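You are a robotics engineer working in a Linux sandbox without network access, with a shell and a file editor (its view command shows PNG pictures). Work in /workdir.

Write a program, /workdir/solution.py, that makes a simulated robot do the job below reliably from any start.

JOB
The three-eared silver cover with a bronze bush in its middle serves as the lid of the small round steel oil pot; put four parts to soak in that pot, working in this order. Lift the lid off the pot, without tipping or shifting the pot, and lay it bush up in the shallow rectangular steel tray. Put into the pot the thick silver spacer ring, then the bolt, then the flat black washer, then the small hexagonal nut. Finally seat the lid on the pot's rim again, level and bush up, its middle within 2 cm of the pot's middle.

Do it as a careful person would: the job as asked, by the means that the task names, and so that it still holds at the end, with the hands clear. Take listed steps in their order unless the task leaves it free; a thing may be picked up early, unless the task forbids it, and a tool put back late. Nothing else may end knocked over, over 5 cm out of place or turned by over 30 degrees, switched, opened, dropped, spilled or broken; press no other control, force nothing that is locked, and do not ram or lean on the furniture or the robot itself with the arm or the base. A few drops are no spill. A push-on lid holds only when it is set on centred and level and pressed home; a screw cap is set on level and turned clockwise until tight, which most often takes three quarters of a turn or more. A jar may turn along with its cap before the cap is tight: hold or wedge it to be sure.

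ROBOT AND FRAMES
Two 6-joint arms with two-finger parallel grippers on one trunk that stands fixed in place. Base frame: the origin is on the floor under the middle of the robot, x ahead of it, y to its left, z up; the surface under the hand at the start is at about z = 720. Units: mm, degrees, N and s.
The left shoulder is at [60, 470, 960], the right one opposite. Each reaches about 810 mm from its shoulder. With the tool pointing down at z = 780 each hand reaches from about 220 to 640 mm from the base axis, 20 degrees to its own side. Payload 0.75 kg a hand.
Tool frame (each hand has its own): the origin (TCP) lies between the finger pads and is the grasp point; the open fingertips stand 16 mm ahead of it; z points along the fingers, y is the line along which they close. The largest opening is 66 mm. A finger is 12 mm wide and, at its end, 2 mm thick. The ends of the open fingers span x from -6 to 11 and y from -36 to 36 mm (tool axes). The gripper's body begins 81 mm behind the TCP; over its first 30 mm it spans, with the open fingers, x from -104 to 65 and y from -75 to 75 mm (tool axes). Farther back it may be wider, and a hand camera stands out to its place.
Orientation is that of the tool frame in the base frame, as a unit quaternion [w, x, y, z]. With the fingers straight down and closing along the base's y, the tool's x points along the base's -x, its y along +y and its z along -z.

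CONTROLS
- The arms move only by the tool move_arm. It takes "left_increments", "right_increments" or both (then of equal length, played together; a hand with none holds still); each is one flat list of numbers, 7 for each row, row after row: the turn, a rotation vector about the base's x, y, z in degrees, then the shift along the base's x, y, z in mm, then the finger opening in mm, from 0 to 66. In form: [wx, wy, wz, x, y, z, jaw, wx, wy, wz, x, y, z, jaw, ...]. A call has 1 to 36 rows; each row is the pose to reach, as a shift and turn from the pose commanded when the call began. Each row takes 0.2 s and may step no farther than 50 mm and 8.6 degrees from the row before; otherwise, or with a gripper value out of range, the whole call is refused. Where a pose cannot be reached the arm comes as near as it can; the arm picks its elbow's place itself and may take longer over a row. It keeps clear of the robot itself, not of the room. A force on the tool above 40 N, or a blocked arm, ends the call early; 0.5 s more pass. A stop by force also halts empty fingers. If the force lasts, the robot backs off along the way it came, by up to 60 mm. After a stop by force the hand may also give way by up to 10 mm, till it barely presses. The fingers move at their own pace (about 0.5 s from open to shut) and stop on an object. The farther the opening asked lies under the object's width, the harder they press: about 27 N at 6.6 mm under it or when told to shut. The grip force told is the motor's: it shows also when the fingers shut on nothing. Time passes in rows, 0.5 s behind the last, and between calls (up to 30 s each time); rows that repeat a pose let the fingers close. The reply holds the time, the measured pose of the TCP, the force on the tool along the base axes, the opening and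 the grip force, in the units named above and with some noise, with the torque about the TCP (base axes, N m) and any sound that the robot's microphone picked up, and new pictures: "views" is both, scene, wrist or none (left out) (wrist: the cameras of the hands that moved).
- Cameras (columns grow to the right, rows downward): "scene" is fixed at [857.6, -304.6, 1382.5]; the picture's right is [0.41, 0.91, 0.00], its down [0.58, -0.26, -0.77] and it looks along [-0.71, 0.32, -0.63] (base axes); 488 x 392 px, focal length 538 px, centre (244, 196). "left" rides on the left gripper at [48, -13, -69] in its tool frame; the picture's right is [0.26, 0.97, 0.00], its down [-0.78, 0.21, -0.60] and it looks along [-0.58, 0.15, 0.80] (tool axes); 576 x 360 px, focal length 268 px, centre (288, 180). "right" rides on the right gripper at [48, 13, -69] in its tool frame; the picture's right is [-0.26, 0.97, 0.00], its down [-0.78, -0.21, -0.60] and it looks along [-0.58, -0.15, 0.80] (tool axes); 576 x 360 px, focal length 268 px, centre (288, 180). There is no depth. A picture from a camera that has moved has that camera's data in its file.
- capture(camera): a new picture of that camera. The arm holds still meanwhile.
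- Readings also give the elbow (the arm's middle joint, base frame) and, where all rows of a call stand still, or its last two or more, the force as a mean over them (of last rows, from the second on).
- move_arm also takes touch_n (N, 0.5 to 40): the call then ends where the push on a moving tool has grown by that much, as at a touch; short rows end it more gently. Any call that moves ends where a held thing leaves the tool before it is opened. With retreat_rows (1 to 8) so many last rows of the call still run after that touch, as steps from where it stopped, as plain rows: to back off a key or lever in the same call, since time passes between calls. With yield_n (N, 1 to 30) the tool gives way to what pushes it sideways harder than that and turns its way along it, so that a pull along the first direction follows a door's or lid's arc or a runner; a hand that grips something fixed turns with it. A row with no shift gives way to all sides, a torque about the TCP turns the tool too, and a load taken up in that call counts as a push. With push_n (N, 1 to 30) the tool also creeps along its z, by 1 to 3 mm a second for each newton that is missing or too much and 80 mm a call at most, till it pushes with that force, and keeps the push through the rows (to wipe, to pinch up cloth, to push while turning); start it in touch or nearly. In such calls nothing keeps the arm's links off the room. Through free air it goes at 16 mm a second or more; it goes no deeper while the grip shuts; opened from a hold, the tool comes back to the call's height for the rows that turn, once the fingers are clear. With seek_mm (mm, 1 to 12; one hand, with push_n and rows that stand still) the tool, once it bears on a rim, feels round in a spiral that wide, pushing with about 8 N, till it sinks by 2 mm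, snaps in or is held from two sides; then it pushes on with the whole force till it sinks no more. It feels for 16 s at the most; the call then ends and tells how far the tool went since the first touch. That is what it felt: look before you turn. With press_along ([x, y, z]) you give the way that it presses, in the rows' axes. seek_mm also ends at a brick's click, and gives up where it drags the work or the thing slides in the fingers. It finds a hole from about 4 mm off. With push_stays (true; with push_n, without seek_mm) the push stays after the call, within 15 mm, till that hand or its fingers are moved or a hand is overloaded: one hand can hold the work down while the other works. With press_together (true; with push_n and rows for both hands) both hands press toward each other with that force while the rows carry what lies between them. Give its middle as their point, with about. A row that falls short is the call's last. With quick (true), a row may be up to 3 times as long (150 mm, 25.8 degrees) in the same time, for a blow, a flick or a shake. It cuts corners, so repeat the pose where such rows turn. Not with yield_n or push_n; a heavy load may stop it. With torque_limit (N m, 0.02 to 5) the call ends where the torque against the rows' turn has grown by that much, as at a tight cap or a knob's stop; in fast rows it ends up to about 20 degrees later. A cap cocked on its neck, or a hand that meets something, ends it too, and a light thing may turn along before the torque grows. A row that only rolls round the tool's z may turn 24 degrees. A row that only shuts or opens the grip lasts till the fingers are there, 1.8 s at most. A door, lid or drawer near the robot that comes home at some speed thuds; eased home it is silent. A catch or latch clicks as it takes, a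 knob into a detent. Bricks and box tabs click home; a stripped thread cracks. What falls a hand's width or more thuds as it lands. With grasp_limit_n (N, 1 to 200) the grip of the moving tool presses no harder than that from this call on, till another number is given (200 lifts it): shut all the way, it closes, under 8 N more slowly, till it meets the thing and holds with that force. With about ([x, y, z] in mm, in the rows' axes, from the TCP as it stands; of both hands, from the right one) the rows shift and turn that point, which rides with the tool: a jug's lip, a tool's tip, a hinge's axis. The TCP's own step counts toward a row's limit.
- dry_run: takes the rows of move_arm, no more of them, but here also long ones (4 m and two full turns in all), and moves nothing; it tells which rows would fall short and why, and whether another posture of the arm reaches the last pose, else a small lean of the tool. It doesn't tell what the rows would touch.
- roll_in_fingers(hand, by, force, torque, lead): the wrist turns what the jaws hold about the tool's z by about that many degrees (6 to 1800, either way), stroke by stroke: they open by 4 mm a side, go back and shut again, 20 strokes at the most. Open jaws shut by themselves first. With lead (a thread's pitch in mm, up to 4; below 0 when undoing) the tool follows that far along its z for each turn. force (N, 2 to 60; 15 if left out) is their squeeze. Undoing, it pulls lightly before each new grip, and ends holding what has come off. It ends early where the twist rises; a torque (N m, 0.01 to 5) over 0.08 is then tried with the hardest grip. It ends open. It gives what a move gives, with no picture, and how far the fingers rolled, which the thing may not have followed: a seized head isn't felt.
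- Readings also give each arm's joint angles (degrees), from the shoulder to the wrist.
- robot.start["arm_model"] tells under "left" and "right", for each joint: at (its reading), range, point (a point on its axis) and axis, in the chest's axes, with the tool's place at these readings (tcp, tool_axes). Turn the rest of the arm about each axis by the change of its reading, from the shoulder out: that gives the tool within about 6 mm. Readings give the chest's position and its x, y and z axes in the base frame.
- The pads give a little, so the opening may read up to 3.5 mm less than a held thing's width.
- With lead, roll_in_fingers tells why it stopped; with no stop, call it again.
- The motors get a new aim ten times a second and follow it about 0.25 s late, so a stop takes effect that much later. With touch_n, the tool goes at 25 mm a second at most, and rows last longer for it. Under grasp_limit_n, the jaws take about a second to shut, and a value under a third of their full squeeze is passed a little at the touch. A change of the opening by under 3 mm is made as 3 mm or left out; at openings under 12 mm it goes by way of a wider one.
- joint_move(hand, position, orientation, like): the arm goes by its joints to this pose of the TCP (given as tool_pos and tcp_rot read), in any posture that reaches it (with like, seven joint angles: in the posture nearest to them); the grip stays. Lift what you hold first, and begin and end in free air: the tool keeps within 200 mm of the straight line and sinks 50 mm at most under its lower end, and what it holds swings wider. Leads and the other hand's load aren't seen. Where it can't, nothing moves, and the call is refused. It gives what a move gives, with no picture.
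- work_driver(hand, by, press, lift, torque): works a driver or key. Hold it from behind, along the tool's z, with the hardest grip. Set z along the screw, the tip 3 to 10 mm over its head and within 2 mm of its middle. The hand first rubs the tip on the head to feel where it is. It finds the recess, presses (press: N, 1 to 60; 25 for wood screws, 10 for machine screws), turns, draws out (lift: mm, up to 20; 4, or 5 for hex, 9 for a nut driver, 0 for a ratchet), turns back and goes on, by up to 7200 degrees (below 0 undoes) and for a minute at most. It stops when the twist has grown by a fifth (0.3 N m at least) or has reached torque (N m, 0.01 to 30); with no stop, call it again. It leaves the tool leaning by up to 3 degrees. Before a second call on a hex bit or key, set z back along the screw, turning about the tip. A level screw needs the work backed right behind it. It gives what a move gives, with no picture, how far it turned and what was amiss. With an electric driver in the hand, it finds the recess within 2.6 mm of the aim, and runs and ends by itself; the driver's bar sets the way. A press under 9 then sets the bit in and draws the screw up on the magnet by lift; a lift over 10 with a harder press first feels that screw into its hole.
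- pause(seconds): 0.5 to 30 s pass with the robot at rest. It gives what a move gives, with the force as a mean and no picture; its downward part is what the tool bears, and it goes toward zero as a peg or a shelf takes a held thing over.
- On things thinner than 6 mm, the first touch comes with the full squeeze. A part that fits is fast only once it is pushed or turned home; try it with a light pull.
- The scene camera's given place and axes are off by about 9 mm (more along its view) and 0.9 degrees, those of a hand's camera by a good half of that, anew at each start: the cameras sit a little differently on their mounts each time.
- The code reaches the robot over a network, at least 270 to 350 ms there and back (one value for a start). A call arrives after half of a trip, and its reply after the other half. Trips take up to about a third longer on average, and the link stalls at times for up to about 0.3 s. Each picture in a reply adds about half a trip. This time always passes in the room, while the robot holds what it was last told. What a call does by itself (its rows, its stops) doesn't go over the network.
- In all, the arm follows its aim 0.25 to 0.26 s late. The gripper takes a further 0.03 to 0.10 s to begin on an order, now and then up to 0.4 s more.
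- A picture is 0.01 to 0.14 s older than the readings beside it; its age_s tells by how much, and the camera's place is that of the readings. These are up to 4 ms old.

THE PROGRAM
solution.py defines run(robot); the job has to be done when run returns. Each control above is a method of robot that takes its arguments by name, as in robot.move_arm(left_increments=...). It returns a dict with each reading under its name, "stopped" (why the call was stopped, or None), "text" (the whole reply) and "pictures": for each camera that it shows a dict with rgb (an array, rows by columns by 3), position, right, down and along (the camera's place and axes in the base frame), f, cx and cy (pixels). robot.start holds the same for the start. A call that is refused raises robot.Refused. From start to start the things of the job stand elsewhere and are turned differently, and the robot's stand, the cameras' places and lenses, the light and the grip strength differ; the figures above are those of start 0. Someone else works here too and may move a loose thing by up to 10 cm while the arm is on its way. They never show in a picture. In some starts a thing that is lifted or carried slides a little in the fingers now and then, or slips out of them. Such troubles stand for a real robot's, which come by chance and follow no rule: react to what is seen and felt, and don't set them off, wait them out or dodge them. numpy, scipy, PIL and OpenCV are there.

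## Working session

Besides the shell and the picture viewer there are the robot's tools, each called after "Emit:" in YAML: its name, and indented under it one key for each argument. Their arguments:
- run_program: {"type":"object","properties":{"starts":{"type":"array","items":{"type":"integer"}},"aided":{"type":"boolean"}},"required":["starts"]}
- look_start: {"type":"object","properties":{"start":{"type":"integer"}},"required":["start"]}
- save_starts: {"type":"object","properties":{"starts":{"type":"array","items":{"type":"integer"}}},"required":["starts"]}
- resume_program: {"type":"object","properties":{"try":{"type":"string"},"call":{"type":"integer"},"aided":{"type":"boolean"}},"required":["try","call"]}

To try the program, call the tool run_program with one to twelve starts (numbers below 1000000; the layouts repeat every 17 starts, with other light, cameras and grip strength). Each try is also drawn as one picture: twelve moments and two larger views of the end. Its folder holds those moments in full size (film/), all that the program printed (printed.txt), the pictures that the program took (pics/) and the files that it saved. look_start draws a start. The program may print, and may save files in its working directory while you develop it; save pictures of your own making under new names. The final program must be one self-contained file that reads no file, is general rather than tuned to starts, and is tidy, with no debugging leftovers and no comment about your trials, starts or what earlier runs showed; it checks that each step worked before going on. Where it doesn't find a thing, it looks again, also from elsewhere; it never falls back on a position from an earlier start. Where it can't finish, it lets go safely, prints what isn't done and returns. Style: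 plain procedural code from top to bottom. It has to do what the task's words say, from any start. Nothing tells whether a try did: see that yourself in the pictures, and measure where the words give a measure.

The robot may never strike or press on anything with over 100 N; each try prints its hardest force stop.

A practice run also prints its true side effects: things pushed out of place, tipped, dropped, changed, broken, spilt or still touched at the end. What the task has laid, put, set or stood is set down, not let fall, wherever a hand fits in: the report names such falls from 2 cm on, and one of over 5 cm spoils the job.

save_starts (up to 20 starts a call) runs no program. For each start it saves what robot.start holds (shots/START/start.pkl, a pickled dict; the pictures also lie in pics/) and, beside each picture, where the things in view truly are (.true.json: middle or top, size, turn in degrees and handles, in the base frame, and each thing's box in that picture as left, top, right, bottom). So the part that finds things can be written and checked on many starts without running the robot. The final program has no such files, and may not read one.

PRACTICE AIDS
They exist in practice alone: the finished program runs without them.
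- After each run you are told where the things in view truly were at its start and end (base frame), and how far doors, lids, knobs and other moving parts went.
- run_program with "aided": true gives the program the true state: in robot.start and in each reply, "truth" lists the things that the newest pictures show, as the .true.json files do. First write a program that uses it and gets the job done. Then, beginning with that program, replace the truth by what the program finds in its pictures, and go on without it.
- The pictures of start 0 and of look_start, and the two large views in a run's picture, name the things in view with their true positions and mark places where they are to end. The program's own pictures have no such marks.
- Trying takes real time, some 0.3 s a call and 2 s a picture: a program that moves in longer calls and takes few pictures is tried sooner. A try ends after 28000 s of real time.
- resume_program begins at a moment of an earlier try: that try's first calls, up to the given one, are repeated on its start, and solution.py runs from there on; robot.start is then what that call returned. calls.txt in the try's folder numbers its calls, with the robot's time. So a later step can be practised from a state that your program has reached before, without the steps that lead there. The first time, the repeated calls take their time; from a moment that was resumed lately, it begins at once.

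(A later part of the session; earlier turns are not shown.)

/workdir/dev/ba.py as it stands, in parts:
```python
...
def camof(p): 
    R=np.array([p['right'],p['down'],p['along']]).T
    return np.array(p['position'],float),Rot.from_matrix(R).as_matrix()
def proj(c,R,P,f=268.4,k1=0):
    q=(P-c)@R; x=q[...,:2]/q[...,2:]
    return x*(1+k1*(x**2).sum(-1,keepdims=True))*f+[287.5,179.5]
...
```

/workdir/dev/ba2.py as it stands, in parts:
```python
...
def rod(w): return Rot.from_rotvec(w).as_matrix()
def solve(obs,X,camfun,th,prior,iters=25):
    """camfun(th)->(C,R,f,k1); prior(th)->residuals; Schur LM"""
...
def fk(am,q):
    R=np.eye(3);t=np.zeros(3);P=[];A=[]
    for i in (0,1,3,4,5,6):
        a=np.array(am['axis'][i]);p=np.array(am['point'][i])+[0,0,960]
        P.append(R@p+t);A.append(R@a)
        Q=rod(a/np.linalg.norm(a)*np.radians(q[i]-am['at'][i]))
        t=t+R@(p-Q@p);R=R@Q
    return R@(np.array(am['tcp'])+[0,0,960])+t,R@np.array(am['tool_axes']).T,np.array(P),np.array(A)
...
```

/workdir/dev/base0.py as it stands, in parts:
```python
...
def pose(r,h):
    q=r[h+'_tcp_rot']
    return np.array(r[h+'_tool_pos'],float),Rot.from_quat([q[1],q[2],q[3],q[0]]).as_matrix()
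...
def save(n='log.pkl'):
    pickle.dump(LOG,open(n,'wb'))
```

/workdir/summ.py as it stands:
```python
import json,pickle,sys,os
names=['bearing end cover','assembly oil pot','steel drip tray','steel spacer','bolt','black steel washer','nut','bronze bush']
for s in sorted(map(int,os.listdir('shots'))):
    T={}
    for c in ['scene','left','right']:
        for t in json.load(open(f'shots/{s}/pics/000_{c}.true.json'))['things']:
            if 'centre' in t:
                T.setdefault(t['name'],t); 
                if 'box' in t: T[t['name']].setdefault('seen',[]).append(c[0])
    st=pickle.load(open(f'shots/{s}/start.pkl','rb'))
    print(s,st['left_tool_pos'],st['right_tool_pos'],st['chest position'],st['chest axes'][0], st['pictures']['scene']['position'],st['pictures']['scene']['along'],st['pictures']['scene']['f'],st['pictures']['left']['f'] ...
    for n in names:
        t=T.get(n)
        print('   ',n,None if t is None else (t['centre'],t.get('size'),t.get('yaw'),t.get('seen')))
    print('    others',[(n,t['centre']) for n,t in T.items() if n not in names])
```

```bash
cd /workdir; grep -E '^right (arrive|rest|step|down)' runs/003_start0/printed.txt | sed 's/right //; s/ w .*//' | cut -c1-120 | awk 'NR<=4 || (NR>4 && NR<=12) || NR>32'; python3 -c "
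import pickle,numpy as np,cv2,sys
sys.path.insert(0,'dev')
from ba import *
from PIL import Image
L=pickle.load(open('runs/003_start0/log.pkl','rb'))
V=[r for n,k,r in L if k and k['tag']=='fg']
Image.fromarray(np.vstack([np.hstack([V[i]['pictures']['left']['rgb'] for i in a]) for a in ((0,1),(2,3))])).save('m.png')
"
```

```text
arrive t 28.1 goal [ 380. -220.  790.] err [ 0.8 -0.5  6.4] [1.  0.3 0.2] F [2.4, 3.8, 6.5]
rest t 29.4 goal [ 380. -220.  790.] err [ 0.5 -0.7  6. ] [0.9 0.4 0.2] F [0.9, 3.5, 6.2]
rest t 30.7 goal [ 380. -220.  790.] err [ 0.2 -1.   5.8] [0.9 0.4 0.2] F [1.5, 2.0, 5.8]
rest t 32.0 goal [ 380. -220.  790.] err [ 0.  -1.2  5.5] [0.8 0.5 0.2] F [0.6, 1.8, 5.0]
step t 33.4 goal [ 381. -220.  790.] err [-1.2 -1.4  5.3] [0.8 0.5 0.2] F [-3.1, -2.0, 4.4]
step t 34.6 goal [ 382. -220.  790.] err [-2.5 -1.7  4.1] [0.7 0.7 0.2] F [-7.9, -4.8, 3.1]
step t 35.9 goal [ 383. -220.  790.] err [-3.1 -2.   4. ] [0.7 0.7 0.2] F [-9.7, -6.3, 2.9]
step t 37.1 goal [ 384. -220.  790.] err [-4.1 -2.1  3.2] [0.6 0.8 0.2] F [-12.1, -9.0, 1.7]
step t 38.5 goal [ 386. -220.  790.] err [-3.9 -1.9  4.2] [0.6 0.8 0.2] F [-13.5, -8.8, 2.9]
step t 39.8 goal [ 388. -220.  790.] err [-3.7 -1.7  3.9] [0.7 0.7 0.2] F [-13.6, -8.2, 2.1]
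step t 41.1 goal [ 386. -220.  790.] err [-1.6 -1.6  3.8] [0.7 0.7 0.2] F [-3.0, -2.3, 4.6]
step t 42.4 goal [ 384. -220.  790.] err [-0.3 -1.4  3.3] [0.6 0.8 0.2] F [5.9, 3.6, 3.2]
step t 69.8 goal [ 380. -220.  791.] err [-3.5 -3.4 -2.5] [0.3 1.3 0.2] F [-0.5, -1.7, -2.0]
step t 71.2 goal [ 380. -220.  792.] err [-3.6 -3.2 -3.4] [0.3 1.3 0.2] F [3.6, 2.8, -2.5]
step t 72.4 goal [ 380. -220.  793.] err [-4.2 -3.6 -4.3] [0.1 1.4 0.2] F [-1.4, -0.1, -2.7]
step t 73.7 goal [ 380. -220.  794.] err [-4.4 -3.7 -5.1] [0.1 1.6 0.2] F [-2.9, -2.3, -4.7]
step t 75.0 goal [ 380. -220.  796.] err [-4.9 -4.  -6.7] [-0.1  1.7  0.2] F [0.2, 0.0, -6.5]
step t 76.3 goal [ 380. -220.  798.] err [-5.8 -4.7 -8.6] [-0.2  2.   0.2] F [1.3, 0.5, -7.9]
step t 77.6 goal [ 380. -220.  796.] err [-5.6 -4.5 -6.2] [-0.2  2.   0.2] F [-0.1, -0.3, -4.8]
step t 78.8 goal [ 380. -220.  794.] err [-5.3 -4.4 -3.8] [-0.1  1.8  0.2] F [-0.6, -0.2, -1.5]
step t 80.2 goal [ 380. -220.  792.] err [-4.1 -3.4 -1.6] [0.1 1.6 0.2] F [1.0, 1.0, 0.5]
step t 81.5 goal [ 380. -220.  790.] err [-3.4 -2.8  0.4] [0.3 1.3 0.2] F [-1.1, -1.5, 1.8]
step t 82.8 goal [ 380. -220.  788.] err [-2.4 -2.1  2.3] [0.5 1.1 0.2] F [-0.9, 0.4, 4.0]
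step t 84.1 goal [ 380. -220.  786.] err [-2.  -1.8  4.2] [0.5 1.  0.2] F [-1.5, -1.0, 3.9]
step t 85.4 goal [ 380. -220.  788.] err [-1.9 -1.7  2.1] [0.5 1.  0.2] F [-3.8, -2.5, 2.4]
step t 86.7 goal [ 380. -220.  790.] err [-2.5 -2.1  0.1] [0.4 1.1 0.2] F [-3.0, -2.4, -1.5]
down t 88.0 goal [ 380 -220  780] err [ 0.  -0.3  7.5] [1.  0.3 0.2] F [3.1, 2.7, 6.2]
down t 89.2 goal [ 380 -220  776] err [ 0.1 -0.4  7.5] [0.9 0.4 0.2] F [2.7, 1.5, 6.1]
down t 90.5 goal [ 380 -220  772] err [ 0.1 -0.5  6.9] [0.9 0.4 0.2] F [2.2, 1.7, 5.3]
down t 91.8 goal [ 380 -220  768] err [ 0.2 -0.2  6.7] [0.8 0.4 0.1] F [3.4, 1.5, 6.3]
down t 93.1 goal [ 380 -220  764] err [ 0.1 -0.4  6.8] [0.8 0.4 0.1] F [2.1, 1.4, 5.6]
down t 94.4 goal [ 380 -220  760] err [ 0.1 -0.4  6.4] [0.8 0.4 0.1] F [2.7, 2.5, 5.7]
down t 95.7 goal [ 380 -220  756] err [-0.5 -1.   5.8] [0.8 0.5 0.2] F [0.3, -0.4, 6.0]
down t 97.0 goal [ 380 -220  752] err [-0.9 -0.9  5.8] [0.8 0.6 0.1] F [-1.1, 0.0, 5.6]
down t 98.3 goal [ 380 -220  748] err [-0.4 -0.7  7.4] [0.8 0.5 0.1] F [1.2, 0.4, 5.7]
down t 99.6 goal [ 380 -220  744] err [-1.1 -1.3  5.9] [0.7 0.7 0.1] F [-2.8, -1.8, 5.3]
down t 100.9 goal [ 380 -220  740] err [-1.2 -1.3  5.9] [0.8 0.6 0.1] F [-1.6, -1.5, 5.1]
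down t 102.2 goal [ 380 -220  736] err [-0.9 -1.1  6.4] [0.9 0.5 0.1] F [0.1, 0.6, 6.3]
down t 103.5 goal [ 380 -220  732] err [-1.6 -1.7  6.4] [0.8 0.6 0.1] F [-1.4, -1.2, 6.1]
down t 104.7 goal [ 380 -220  728] err [-1.8 -2.   7.4] [0.7 0.7 0.1] F [-5.7, -4.3, 9.8]
down t 106.0 goal [ 380 -220  724] err [-1.6 -2.  11.3] [0.7 0.7 0.1] F [-8.2, -8.1, 18.2]
```

View /workdir/m.png

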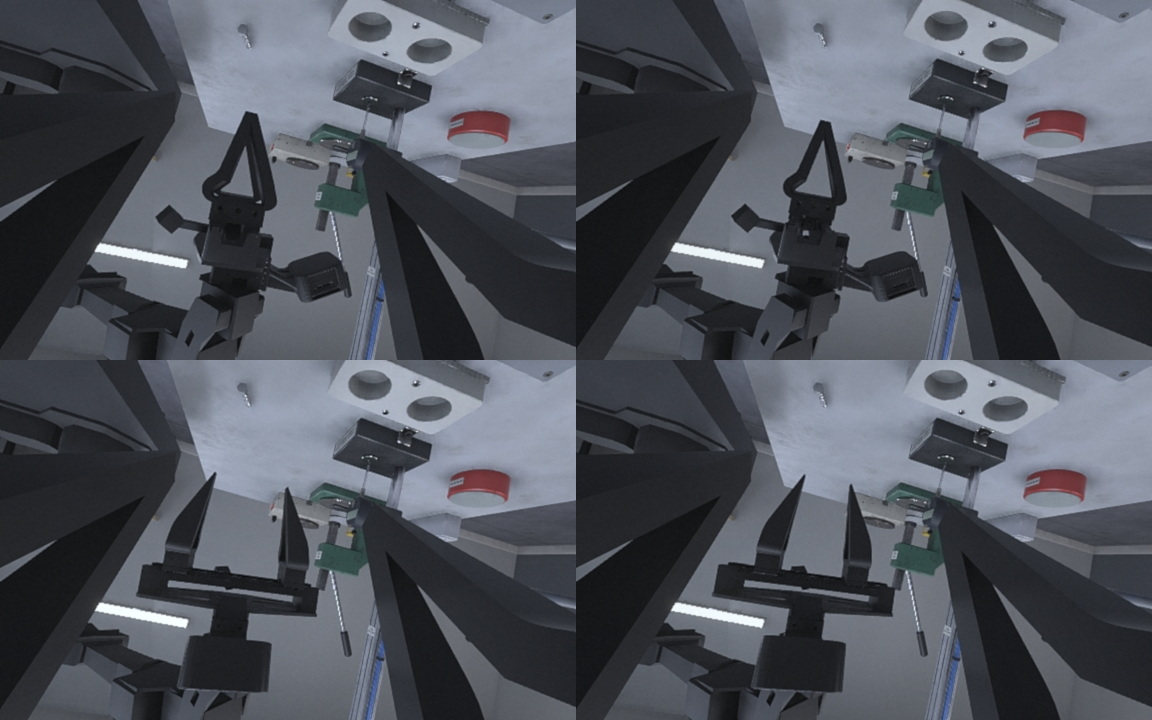

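```bash
cd /workdir; cat > dev/fg.py <<'E'
import sys; sys.argv=['x','runs/002_start0/log.pkl']; sys.path.insert(0,'dev')
from ba2 import *
from PIL import Image
L=pickle.load(open('runs/003_start0/log.pkl','rb'))
V=[r for n,k,r in L if k and k['tag']=='fg']
TH={'right':np.array([-2.3,-0.13,0.78,4.73,0.92,-1.76,-4.7,.4,.9,.08,0,-.35]),'left':np.array([-1.1,-.22,.33,3.77,-.71,-.24,4.16,1.14,6.28,-.21,0,-.1])}
def corr(r,h,C,R):
    _,_,P,A=fk(L[0][2]['arm_model'][h],r[h+'_joint angles'])
    for j in range(5,-1,-1):
        Q=rod(A[j]*np.radians(TH[h][j]));C=P[j]+Q@(C-P[j]);R=Q@R
    return C,R
out=[]
for r,mode in zip(V,'sssff'[1:]+'f'):
    C,R=camof(r['pictures']['left']); C,R=corr(r,'left',C+R@TH['left'][6:9],R@rod(np.radians(TH['left'][9:])))
    q=r['right_tcp_rot'];p,T=corr(r,'right',np.array(r['right_tool_pos']),Rot.from_quat([*q[1:],q[0]]).as_matrix())
    s=.4;a=np.arange(-120,120,s);b=np.arange(-170,30,s);A,B=np.meshgrid(a,b)
    w=r['right_gripper_width']/2
    P=np.stack([A,0*A+w+3,B],-1) if mode=='s' else np.stack([0*A-8,A,B],-1)
    uv=proj(C,R,p+P@T.T).astype(np.float32)
    im=cv2.remap(r['pictures']['left']['rgb'],uv[...,0],uv[...,1],cv2.INTER_CUBIC)
    im=(255*(im/255)**.6).astype(np.uint8)
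    for x in range(-120,120,10): im[::4,int((x+120)/s)]=(255,0,0) if x%50 else (255,255,0)
    for z in range(-170,30,10): im[int((z+170)/s),::4]=(255,0,0) if z%50 else (255,255,0)
    out.append(im); print((C-p)@T)
Image.fromarray(np.vstack([np.hstack(out[:2]),np.hstack(out[2:4])])).save('m.png')
E
python3 dev/fg.py
```

```text
[ 11.1  251.94 -46.65]Traceback (most recent call last):
  File "/workdir/dev/fg.py", line 14, in <module>
    C,R=camof(r['pictures']['left']); C,R=corr(r,'left',C+R@TH['left'][6:9],R@rod(np.radians(TH['left'][9:])))
                                          ~~~~^^^^^^^^^^^^^^^^^^^^^^^^^^^^^^^^^^^^^^^^^^^^^^^^^^^^^^^^^^^^^^^^
  File "/workdir/dev/fg.py", line 8, in corr
    _,_,P,A=fk(L[0][2]['arm_model'][h],r[h+'_joint angles'])
                                       ~^^^^^^^^^^^^^^^^^^^
KeyError: 'left_joint angles'
```

View /workdir/m.png

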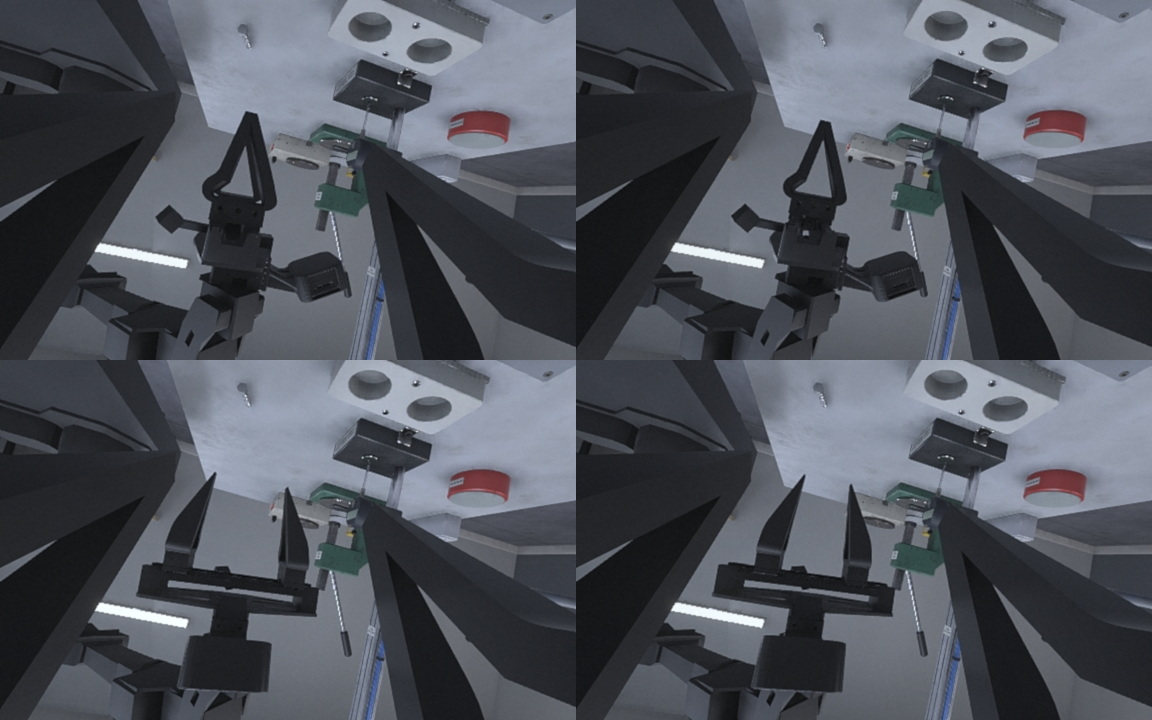

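```bash
cd /workdir; sed -i "s/^V=\[r for.*/V=[{**L[i-1][2],**r} for i,(n,k,r) in enumerate(L) if k and k['tag']=='fg']; print([r.keys() for n,k,r in L if n=='capture'][0],[r['text'] for n,k,r in L if n=='capture'][0])/" dev/fg.py; python3 dev/fg.py
```

```text
dict_keys(['stopped', 'text', 'taken', 'truth', 'pictures']) taken
[ 11.1  251.94 -46.65]
[ 11.59 251.5  -47.85]
[-249.45   12.71  -47.11]
[-249.25   10.39  -47.25]
[-249.73   10.8   -48.53]
```

View /workdir/m.png

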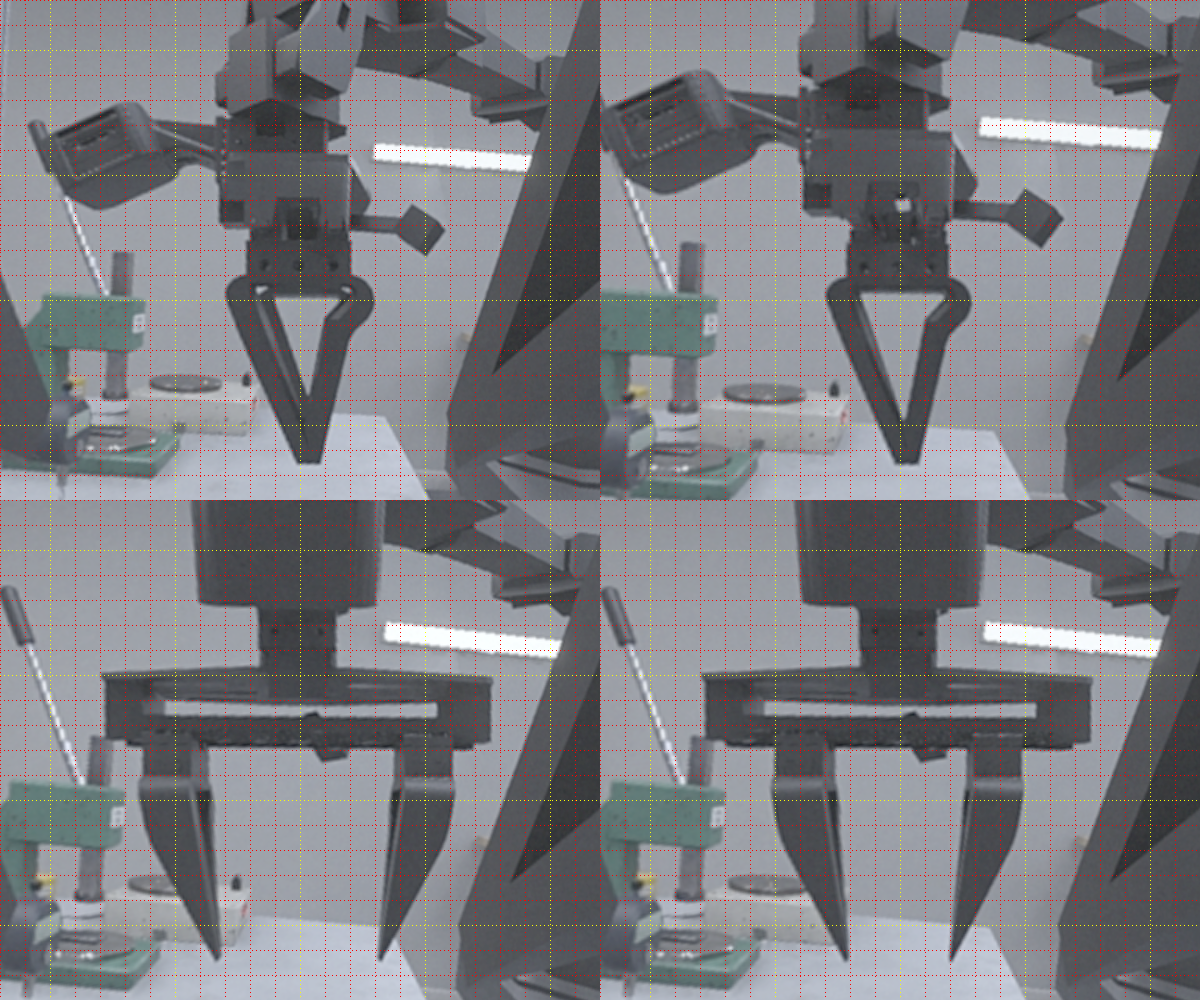

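```bash
cd /workdir; cat > dev/lag.py <<'E'
import sys; sys.argv=['x','runs/002_start0/log.pkl']; sys.path.insert(0,'dev')
from ba2 import *
J=[0,1,3,4,5,6]
def ik(am,p,R,q):
    q=np.array(q,float)
    for i in range(20):
        t,T,P,A=fk(am,q); e=np.r_[p-t,Rot.from_matrix(R@T.T).as_rotvec()*200]
        Jm=np.vstack([np.cross(A,t-P).T,A.T*200]); q[J]+=np.degrees(np.linalg.solve(Jm,e))
    return q
def tool(r,h):
    q=r[h+'_tcp_rot']
    return np.array(r[h+'_tool_pos'],float),Rot.from_quat([q[1],q[2],q[3],q[0]]).as_matrix()
for f,h,rng in (('runs/002_start0/log.pkl','right',range(2,10)),('runs/003_start0/log.pkl','right',list(range(12,32))+list(range(58,64))+list(range(70,82)))):
    L=pickle.load(open(f,'rb')); am=L[0][2]['arm_model'][h]; prev=None
    for i in rng:
        n,k,r=L[i]
        if n!='move_arm': continue
        qm=ik(am,*tool(r,h),r[h+'_joint angles']); qc=ik(am,*k['cmd'][h],qm)
        if prev is not None: print(k['tag'],'moved',(qm-prev)[J],'lag',(qc-qm)[J])
        prev=qm
E
python3 dev/lag.py
```

```text
sv moved [ 17.53  12.82 -15.44  -0.07   1.39  17.55] lag [ 0.12  0.84 -0.71 -0.08  0.28  0.25]
sv moved [ 11.74  22.44 -32.37  -0.27  10.2   11.65] lag [ 0.01  0.56 -0.93  0.19  0.5   0.24]
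sv moved [  0.01   1.63  11.59   0.23 -14.05 -29.44] lag [ 0.    1.07 -0.65 -0.06  0.54 -0.33]
sv moved [-10.96 -17.64  29.84  -0.88 -10.13  48.72] lag [-0.67 -1.08  0.23  0.85 -0.29 -0.69]
sv moved [ -3.53  -8.02  14.36   1.83  -6.51 -83.87] lag [ 0.37 -0.69  0.44 -1.03 -0.68  0.71]
sv moved [  0.41  22.91 -34.46   0.03  11.29 -19.  ] lag [ 0.72  0.39 -0.65 -1.08 -0.41  0.47]
sv moved [-10.04   5.29 -15.27  12.13  30.13  59.81] lag [-0.04  0.57 -0.78  0.19  0.57 -0.07]
None moved [-12.05 -11.87  33.03   0.15 -19.99  27.05] lag [ 0.56 -1.48  0.73 -1.11 -1.14  1.75]
arrive moved [ -0.05   8.66   5.8    0.24 -16.68   0.05] lag [ 0.61  0.94 -0.08 -1.36 -0.54  1.7 ]
rest moved [-0.01  0.06  0.    0.03  0.06 -0.03] lag [ 0.62  0.89 -0.09 -1.39 -0.59  1.73]
rest moved [-0.01 -0.03  0.11  0.   -0.08 -0.01] lag [ 0.62  0.92 -0.2  -1.39 -0.51  1.74]
rest moved [ 0.04  0.06 -0.04 -0.12  0.11  0.07] lag [ 0.59  0.85 -0.15 -1.27 -0.62  1.67]
step moved [-0.01 -0.01  0.08  0.   -0.06 -0.01] lag [ 0.51  0.97 -0.43 -1.27 -0.47  1.59]
step moved [-0.03  0.21 -0.07  0.07  0.09 -0.08] lag [ 0.45  0.87 -0.57 -1.34 -0.46  1.58]
step moved [-0.07  0.03 -0.03 -0.    0.   -0.07] lag [ 0.43  0.95 -0.74 -1.34 -0.36  1.56]
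step moved [-0.02  0.15 -0.07  0.03  0.03 -0.05] lag [ 0.37  0.91 -0.87 -1.37 -0.3   1.52]
step moved [-0.16  0.13 -0.5  -0.01  0.38 -0.15] lag [ 0.37  1.   -0.78 -1.36 -0.48  1.5 ]
step moved [-0.15  0.24 -0.37 -0.03  0.02 -0.13] lag [ 0.35  0.97 -0.82 -1.32 -0.31  1.46]
step moved [ 0.    0.03 -0.03 -0.    0.    0.  ] lag [ 0.51  0.72 -0.37 -1.32 -0.51  1.63]
step moved [0.07 0.06 0.02 0.03 0.03 0.05] lag [ 0.62  0.45  0.01 -1.36 -0.73  1.75]
step moved [ 0.18  0.02  0.28  0.07 -0.08  0.18] lag [ 0.6   0.22  0.14 -1.42 -0.84  1.74]
step moved [ 0.24 -0.03  0.56 -0.08 -0.29  0.23] lag [ 0.54  0.03 -0.02 -1.35 -0.75  1.68]
step moved [-0.01 -0.01  0.22  0.07  0.02 -0.01] lag [ 0.73 -0.17  0.17 -1.41 -0.95  1.87]
step moved [ 0.12 -0.01  0.53  0.05 -0.41  0.03] lag [ 0.79 -0.37  0.04 -1.46 -0.73  2.02]
step moved [ 0.01 -0.03  0.06  0.   -0.03  0.01] lag [ 0.61 -0.13 -0.41 -1.46 -0.52  1.84]
step moved [-0.01  0.   -0.06 -0.    0.06 -0.  ] lag [ 0.44  0.08 -0.76 -1.46 -0.39  1.67]
step moved [-0.1  -0.05 -0.53 -0.02 -0.01 -0.04] lag [ 0.54  0.39 -0.19 -1.44 -0.68  1.7 ]
step moved [ 0.05 -0.03  0.06 -0.12  0.11  0.09] lag [ 0.49  0.16 -0.29 -1.32 -0.49  1.62]
down moved [-0.03  0.31  0.1   0.07 -1.36 -0.04] lag [ 0.52  1.18 -0.24 -1.39 -0.62  1.66]
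down moved [-0.03  0.59 -0.04  0.05 -0.43 -0.07] lag [ 0.55  1.13 -0.15 -1.43 -0.77  1.73]
down moved [-0.01  0.61  0.08  0.02 -0.69 -0.04] lag [ 0.56  1.07 -0.19 -1.45 -0.66  1.76]
down moved [ 0.08  0.62 -0.04 -0.15 -0.55  0.28] lag [ 0.48  1.   -0.12 -1.3  -0.69  1.48]
down moved [-0.08  3.94  0.28  0.36 -4.01 -0.42] lag [ 0.56  1.07 -0.51 -1.67 -0.57  1.91]
down moved [ 0.01  0.51 -0.03 -0.02 -0.59  0.01] lag [ 0.55  1.15 -0.54 -1.65 -0.51  1.89]
down moved [-0.02  0.53  0.08  0.06 -0.5  -0.07] lag [ 0.57  1.21 -0.69 -1.71 -0.54  1.97]
down moved [ 0.03  0.46 -0.08 -0.13 -0.25  0.13] lag [ 0.55  1.35 -0.69 -1.57 -0.81  1.84]
down moved [-0.02  0.03 -0.04 -0.    0.01 -0.02] lag [ 0.56  1.92 -0.73 -1.57 -1.34  1.86]
up moved [-0.02  0.   -0.   -0.    0.    0.13] lag [ 0.58  1.32 -0.64 -1.57 -0.82  1.73]
up moved [-0.    0.02 -0.08  0.03  0.17 -0.03] lag [ 0.59  0.7  -0.49 -1.61 -0.47  1.76]
up moved [ 0.01 -0.04  0.07  0.04  0.09 -0.17] lag [ 0.58  0.15 -0.49 -1.64 -0.03  1.93]
up moved [ 0.02  0.    0.01  0.03  0.69 -0.1 ] lag [ 0.56 -0.44 -0.44 -1.67 -0.19  2.04]
up moved [ 0.07 -0.07  0.09 -0.07  0.33  0.08] lag [ 0.49 -0.96 -0.49 -1.6   0.02  1.96]
up moved [ 0.   -0.4   0.02  0.02  0.5  -0.01] lag [ 0.49 -1.14 -0.47 -1.63  0.07  1.96]
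```

```bash
cd /workdir
python3 -c "
import pickle,numpy as np,cv2
from PIL import Image
L=pickle.load(open('runs/002_start0/log.pkl','rb'))
rows=[]
for h in ('right','left'):
    V=[r for n,k,r in L if k and k['tag']=='jaw' and h+'_increments' in k]
    ims=[V[i]['pictures'][h]['rgb'] for i in (4,1,3)]
    rows.append(np.hstack(ims))
    if h=='right': z=cv2.resize(ims[0][80:200,170:458],None,fx=6,fy=6,interpolation=cv2.INTER_CUBIC)
im=np.vstack(rows+[z])
Image.fromarray((255*(im/255)**.7).astype(np.uint8)).save('m.png')
"
```

```text
(no output)
```

View /workdir/m.png

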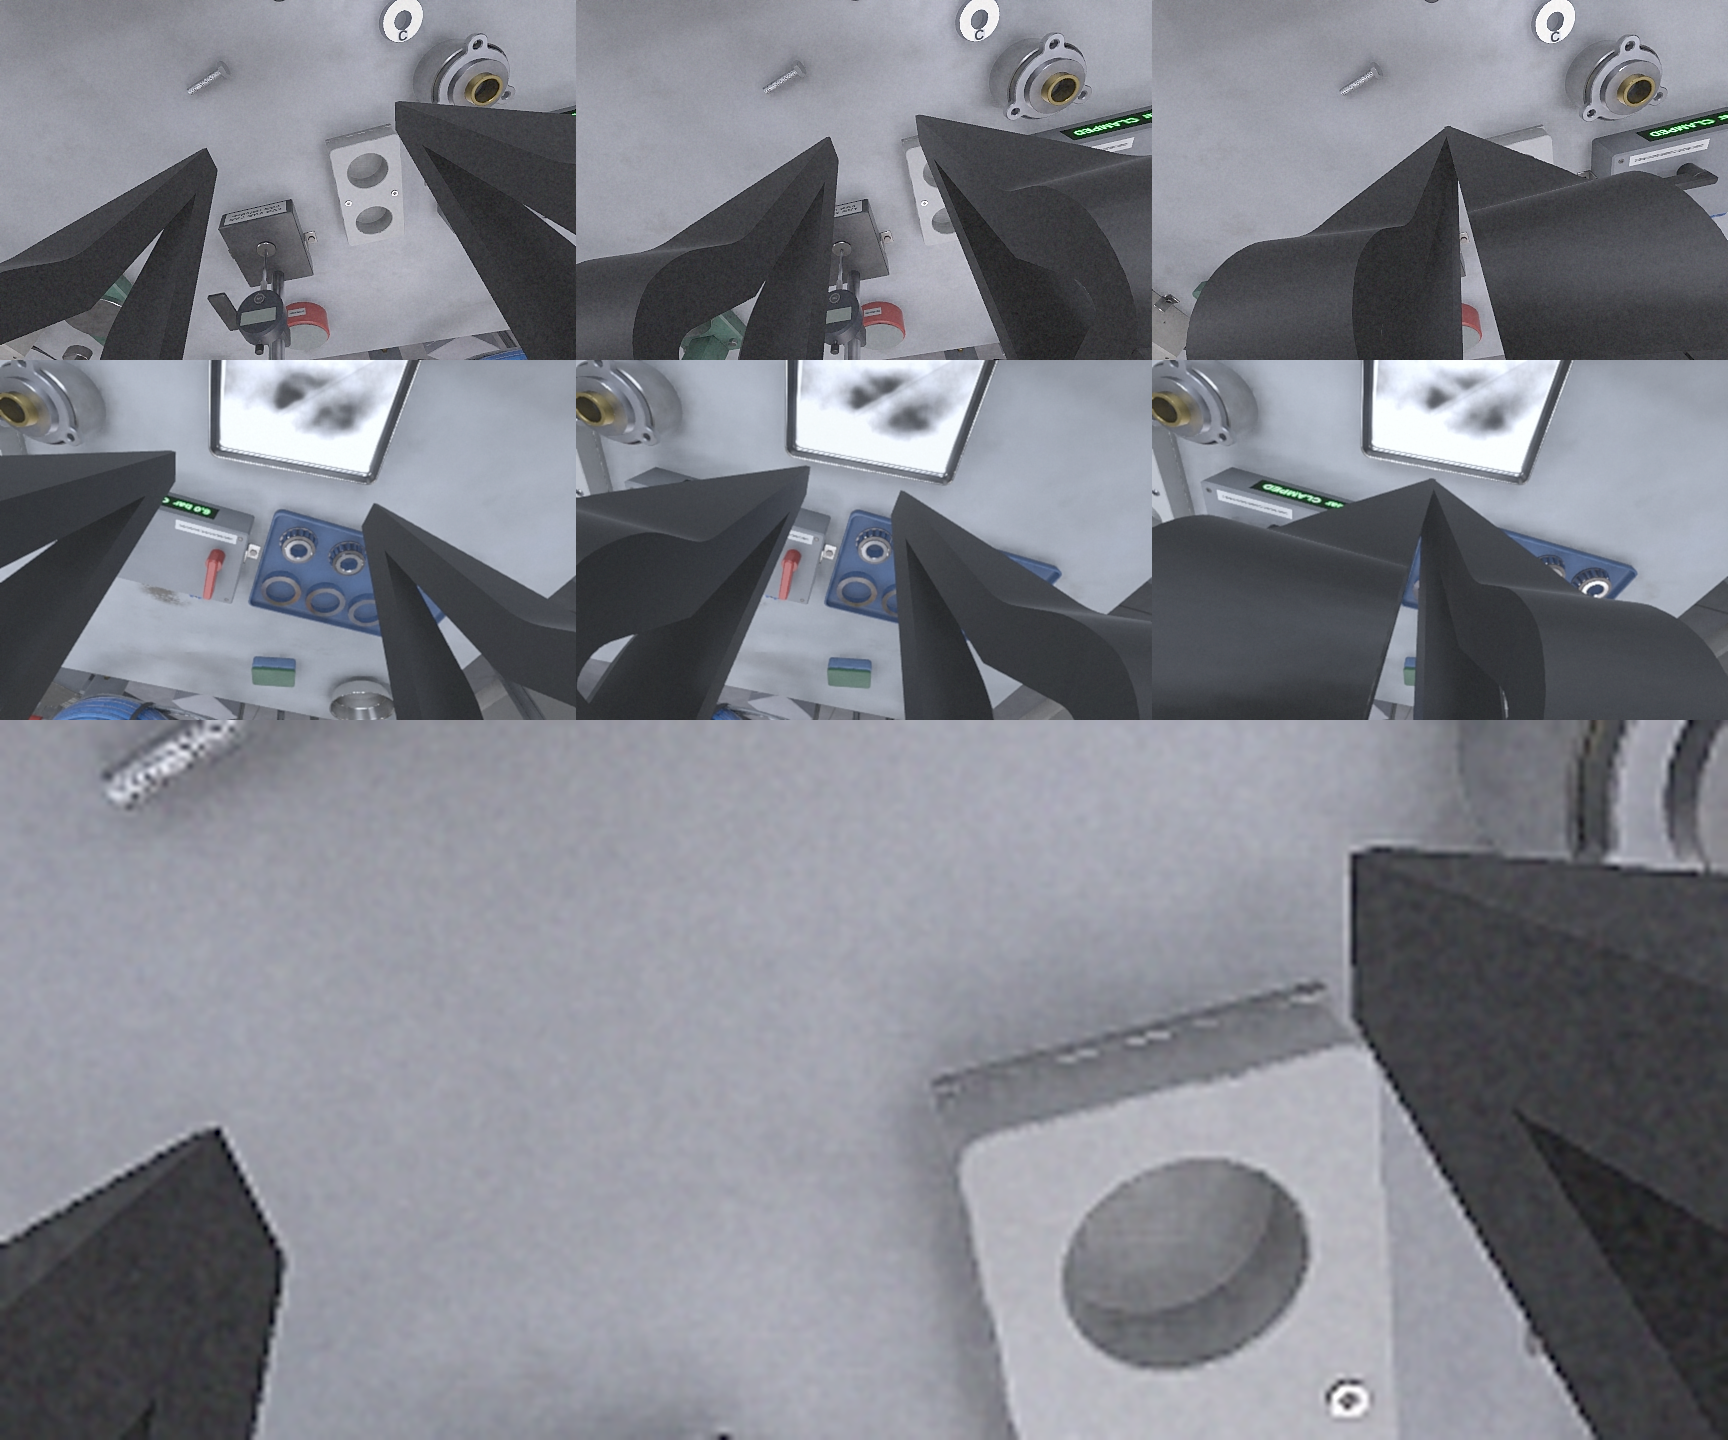

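```bash
cd /workdir; grep -E '^right (step)' runs/003_start0/printed.txt | sed 's/right step t [0-9.]* //; s/ w .*//' | sed -n 9,28p
cat > dev/plat.py <<'E'
import sys; sys.path.insert(0,'dev')
from ba import *
# hand-read points on the platform's top front edge / bottom front edge in scene pictures
def line(pts):
    A=[];b=[]
    for s,uvs in pts.items():
        p=pickle.load(open(f'shots/{s}/start.pkl','rb'))['pictures']['scene']; c,R=camof(p)
        for u,v in uvs:
            d=R@[(u-244)/p['f'],(v-196)/p['f'],1]
            n=np.array([d[2],-d[0]]);n/=np.linalg.norm(n);A.append(n);b.append(n@c[[0,2]])
    x=np.linalg.lstsq(np.array(A),np.array(b),rcond=None)[0];print(x,np.array(A)@x-b)
for s in (0,7,3,13):
    p=pickle.load(open(f'shots/{s}/start.pkl','rb'))['pictures']['scene']; c,R=camof(p)
    im=(255*(p['rgb']/255)**.5).astype(np.uint8).copy()
    for x,z,col in ((180,880,(255,0,0)),(180,850,(0,255,0))):
        for y in range(-600,601,50):
            q=(np.array([x,y,z])-c)@R; cv2.circle(im,(int(q[0]/q[2]*p['f']+244),int(q[1]/q[2]*p['f']+196)),1,col,-1)
    o=im if s==0 else np.hstack([o,im])
cv2.imwrite('m.png',o[:,:,::-1])
E
python3 dev/plat.py
```

```text
goal [ 382. -220.  790.] err [-0.6 -1.3  2.1] [0.5 1.  0.2] F [7.6, 4.0, 2.4]
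goal [ 380. -220.  790.] err [-1.8 -1.9  0.2] [0.3 1.2 0.2] F [8.9, 5.6, 0.5]
goal [ 378. -220.  790.] err [-1.1 -2.8 -0.5] [0.2 1.4 0.2] F [8.7, 5.2, -0.5]
goal [ 376. -220.  790.] err [-1.5 -3.5 -2.4] [0.2 1.5 0.2] F [9.7, 6.5, -0.9]
goal [ 378. -220.  790.] err [-3.7 -3.6 -2.4] [0.2 1.5 0.2] F [-2.1, -1.7, -3.2]
goal [ 380. -220.  790.] err [-5.5 -3.5 -2.2] [0.2 1.5 0.2] F [-4.5, -1.6, -2.4]
goal [ 380. -219.  790.] err [-5.2 -4.3 -1.9] [0.2 1.5 0.2] F [-9.1, -5.6, -1.9]
goal [ 380. -218.  790.] err [-4.8 -5.2 -1.4] [0.2 1.4 0.2] F [-5.9, -5.5, -0.4]
goal [ 380. -217.  790.] err [-3.7 -5.1 -0.8] [0.3 1.3 0.2] F [-9.5, -7.7, -1.1]
goal [ 380. -216.  790.] err [-3.5 -5.5 -0.5] [0.3 1.2 0.2] F [-8.5, -6.8, -0.8]
goal [ 380. -214.  790.] err [-3.3 -4.2  1. ] [0.5 1.  0.1] F [-8.9, -7.4, 0.4]
goal [ 380. -212.  790.] err [-3.8 -4.3  1.5] [0.5 1.  0.1] F [-10.0, -9.0, 2.0]
goal [ 380. -214.  790.] err [-3.5 -2.   1.6] [0.5 1.  0.1] F [-9.2, -6.3, 1.1]
goal [ 380. -216.  790.] err [-2.2 -1.4  1.8] [0.5 1.  0.1] F [-0.8, 0.9, 1.9]
goal [ 380. -218.  790.] err [-1.5 -0.3  1.7] [0.5 1.  0.1] F [6.1, 6.2, 1.3]
goal [ 380. -220.  790.] err [-2.8 -1.3  0.1] [0.4 1.2 0.2] F [5.4, 4.3, -0.2]
goal [ 380. -222.  790.] err [-2.6 -1.3 -1.1] [0.3 1.3 0.2] F [7.2, 6.2, -0.9]
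goal [ 380. -224.  790.] err [-3.1 -0.5 -1.6] [0.3 1.3 0.2] F [7.1, 7.7, -0.3]
goal [ 380. -222.  790.] err [-3.1 -2.8 -1.7] [0.3 1.3 0.2] F [2.0, 1.5, -1.4]
goal [ 380. -220.  790.] err [-3.2 -4.3 -1.6] [0.3 1.3 0.2] F [-6.0, -5.6, -1.1]
```

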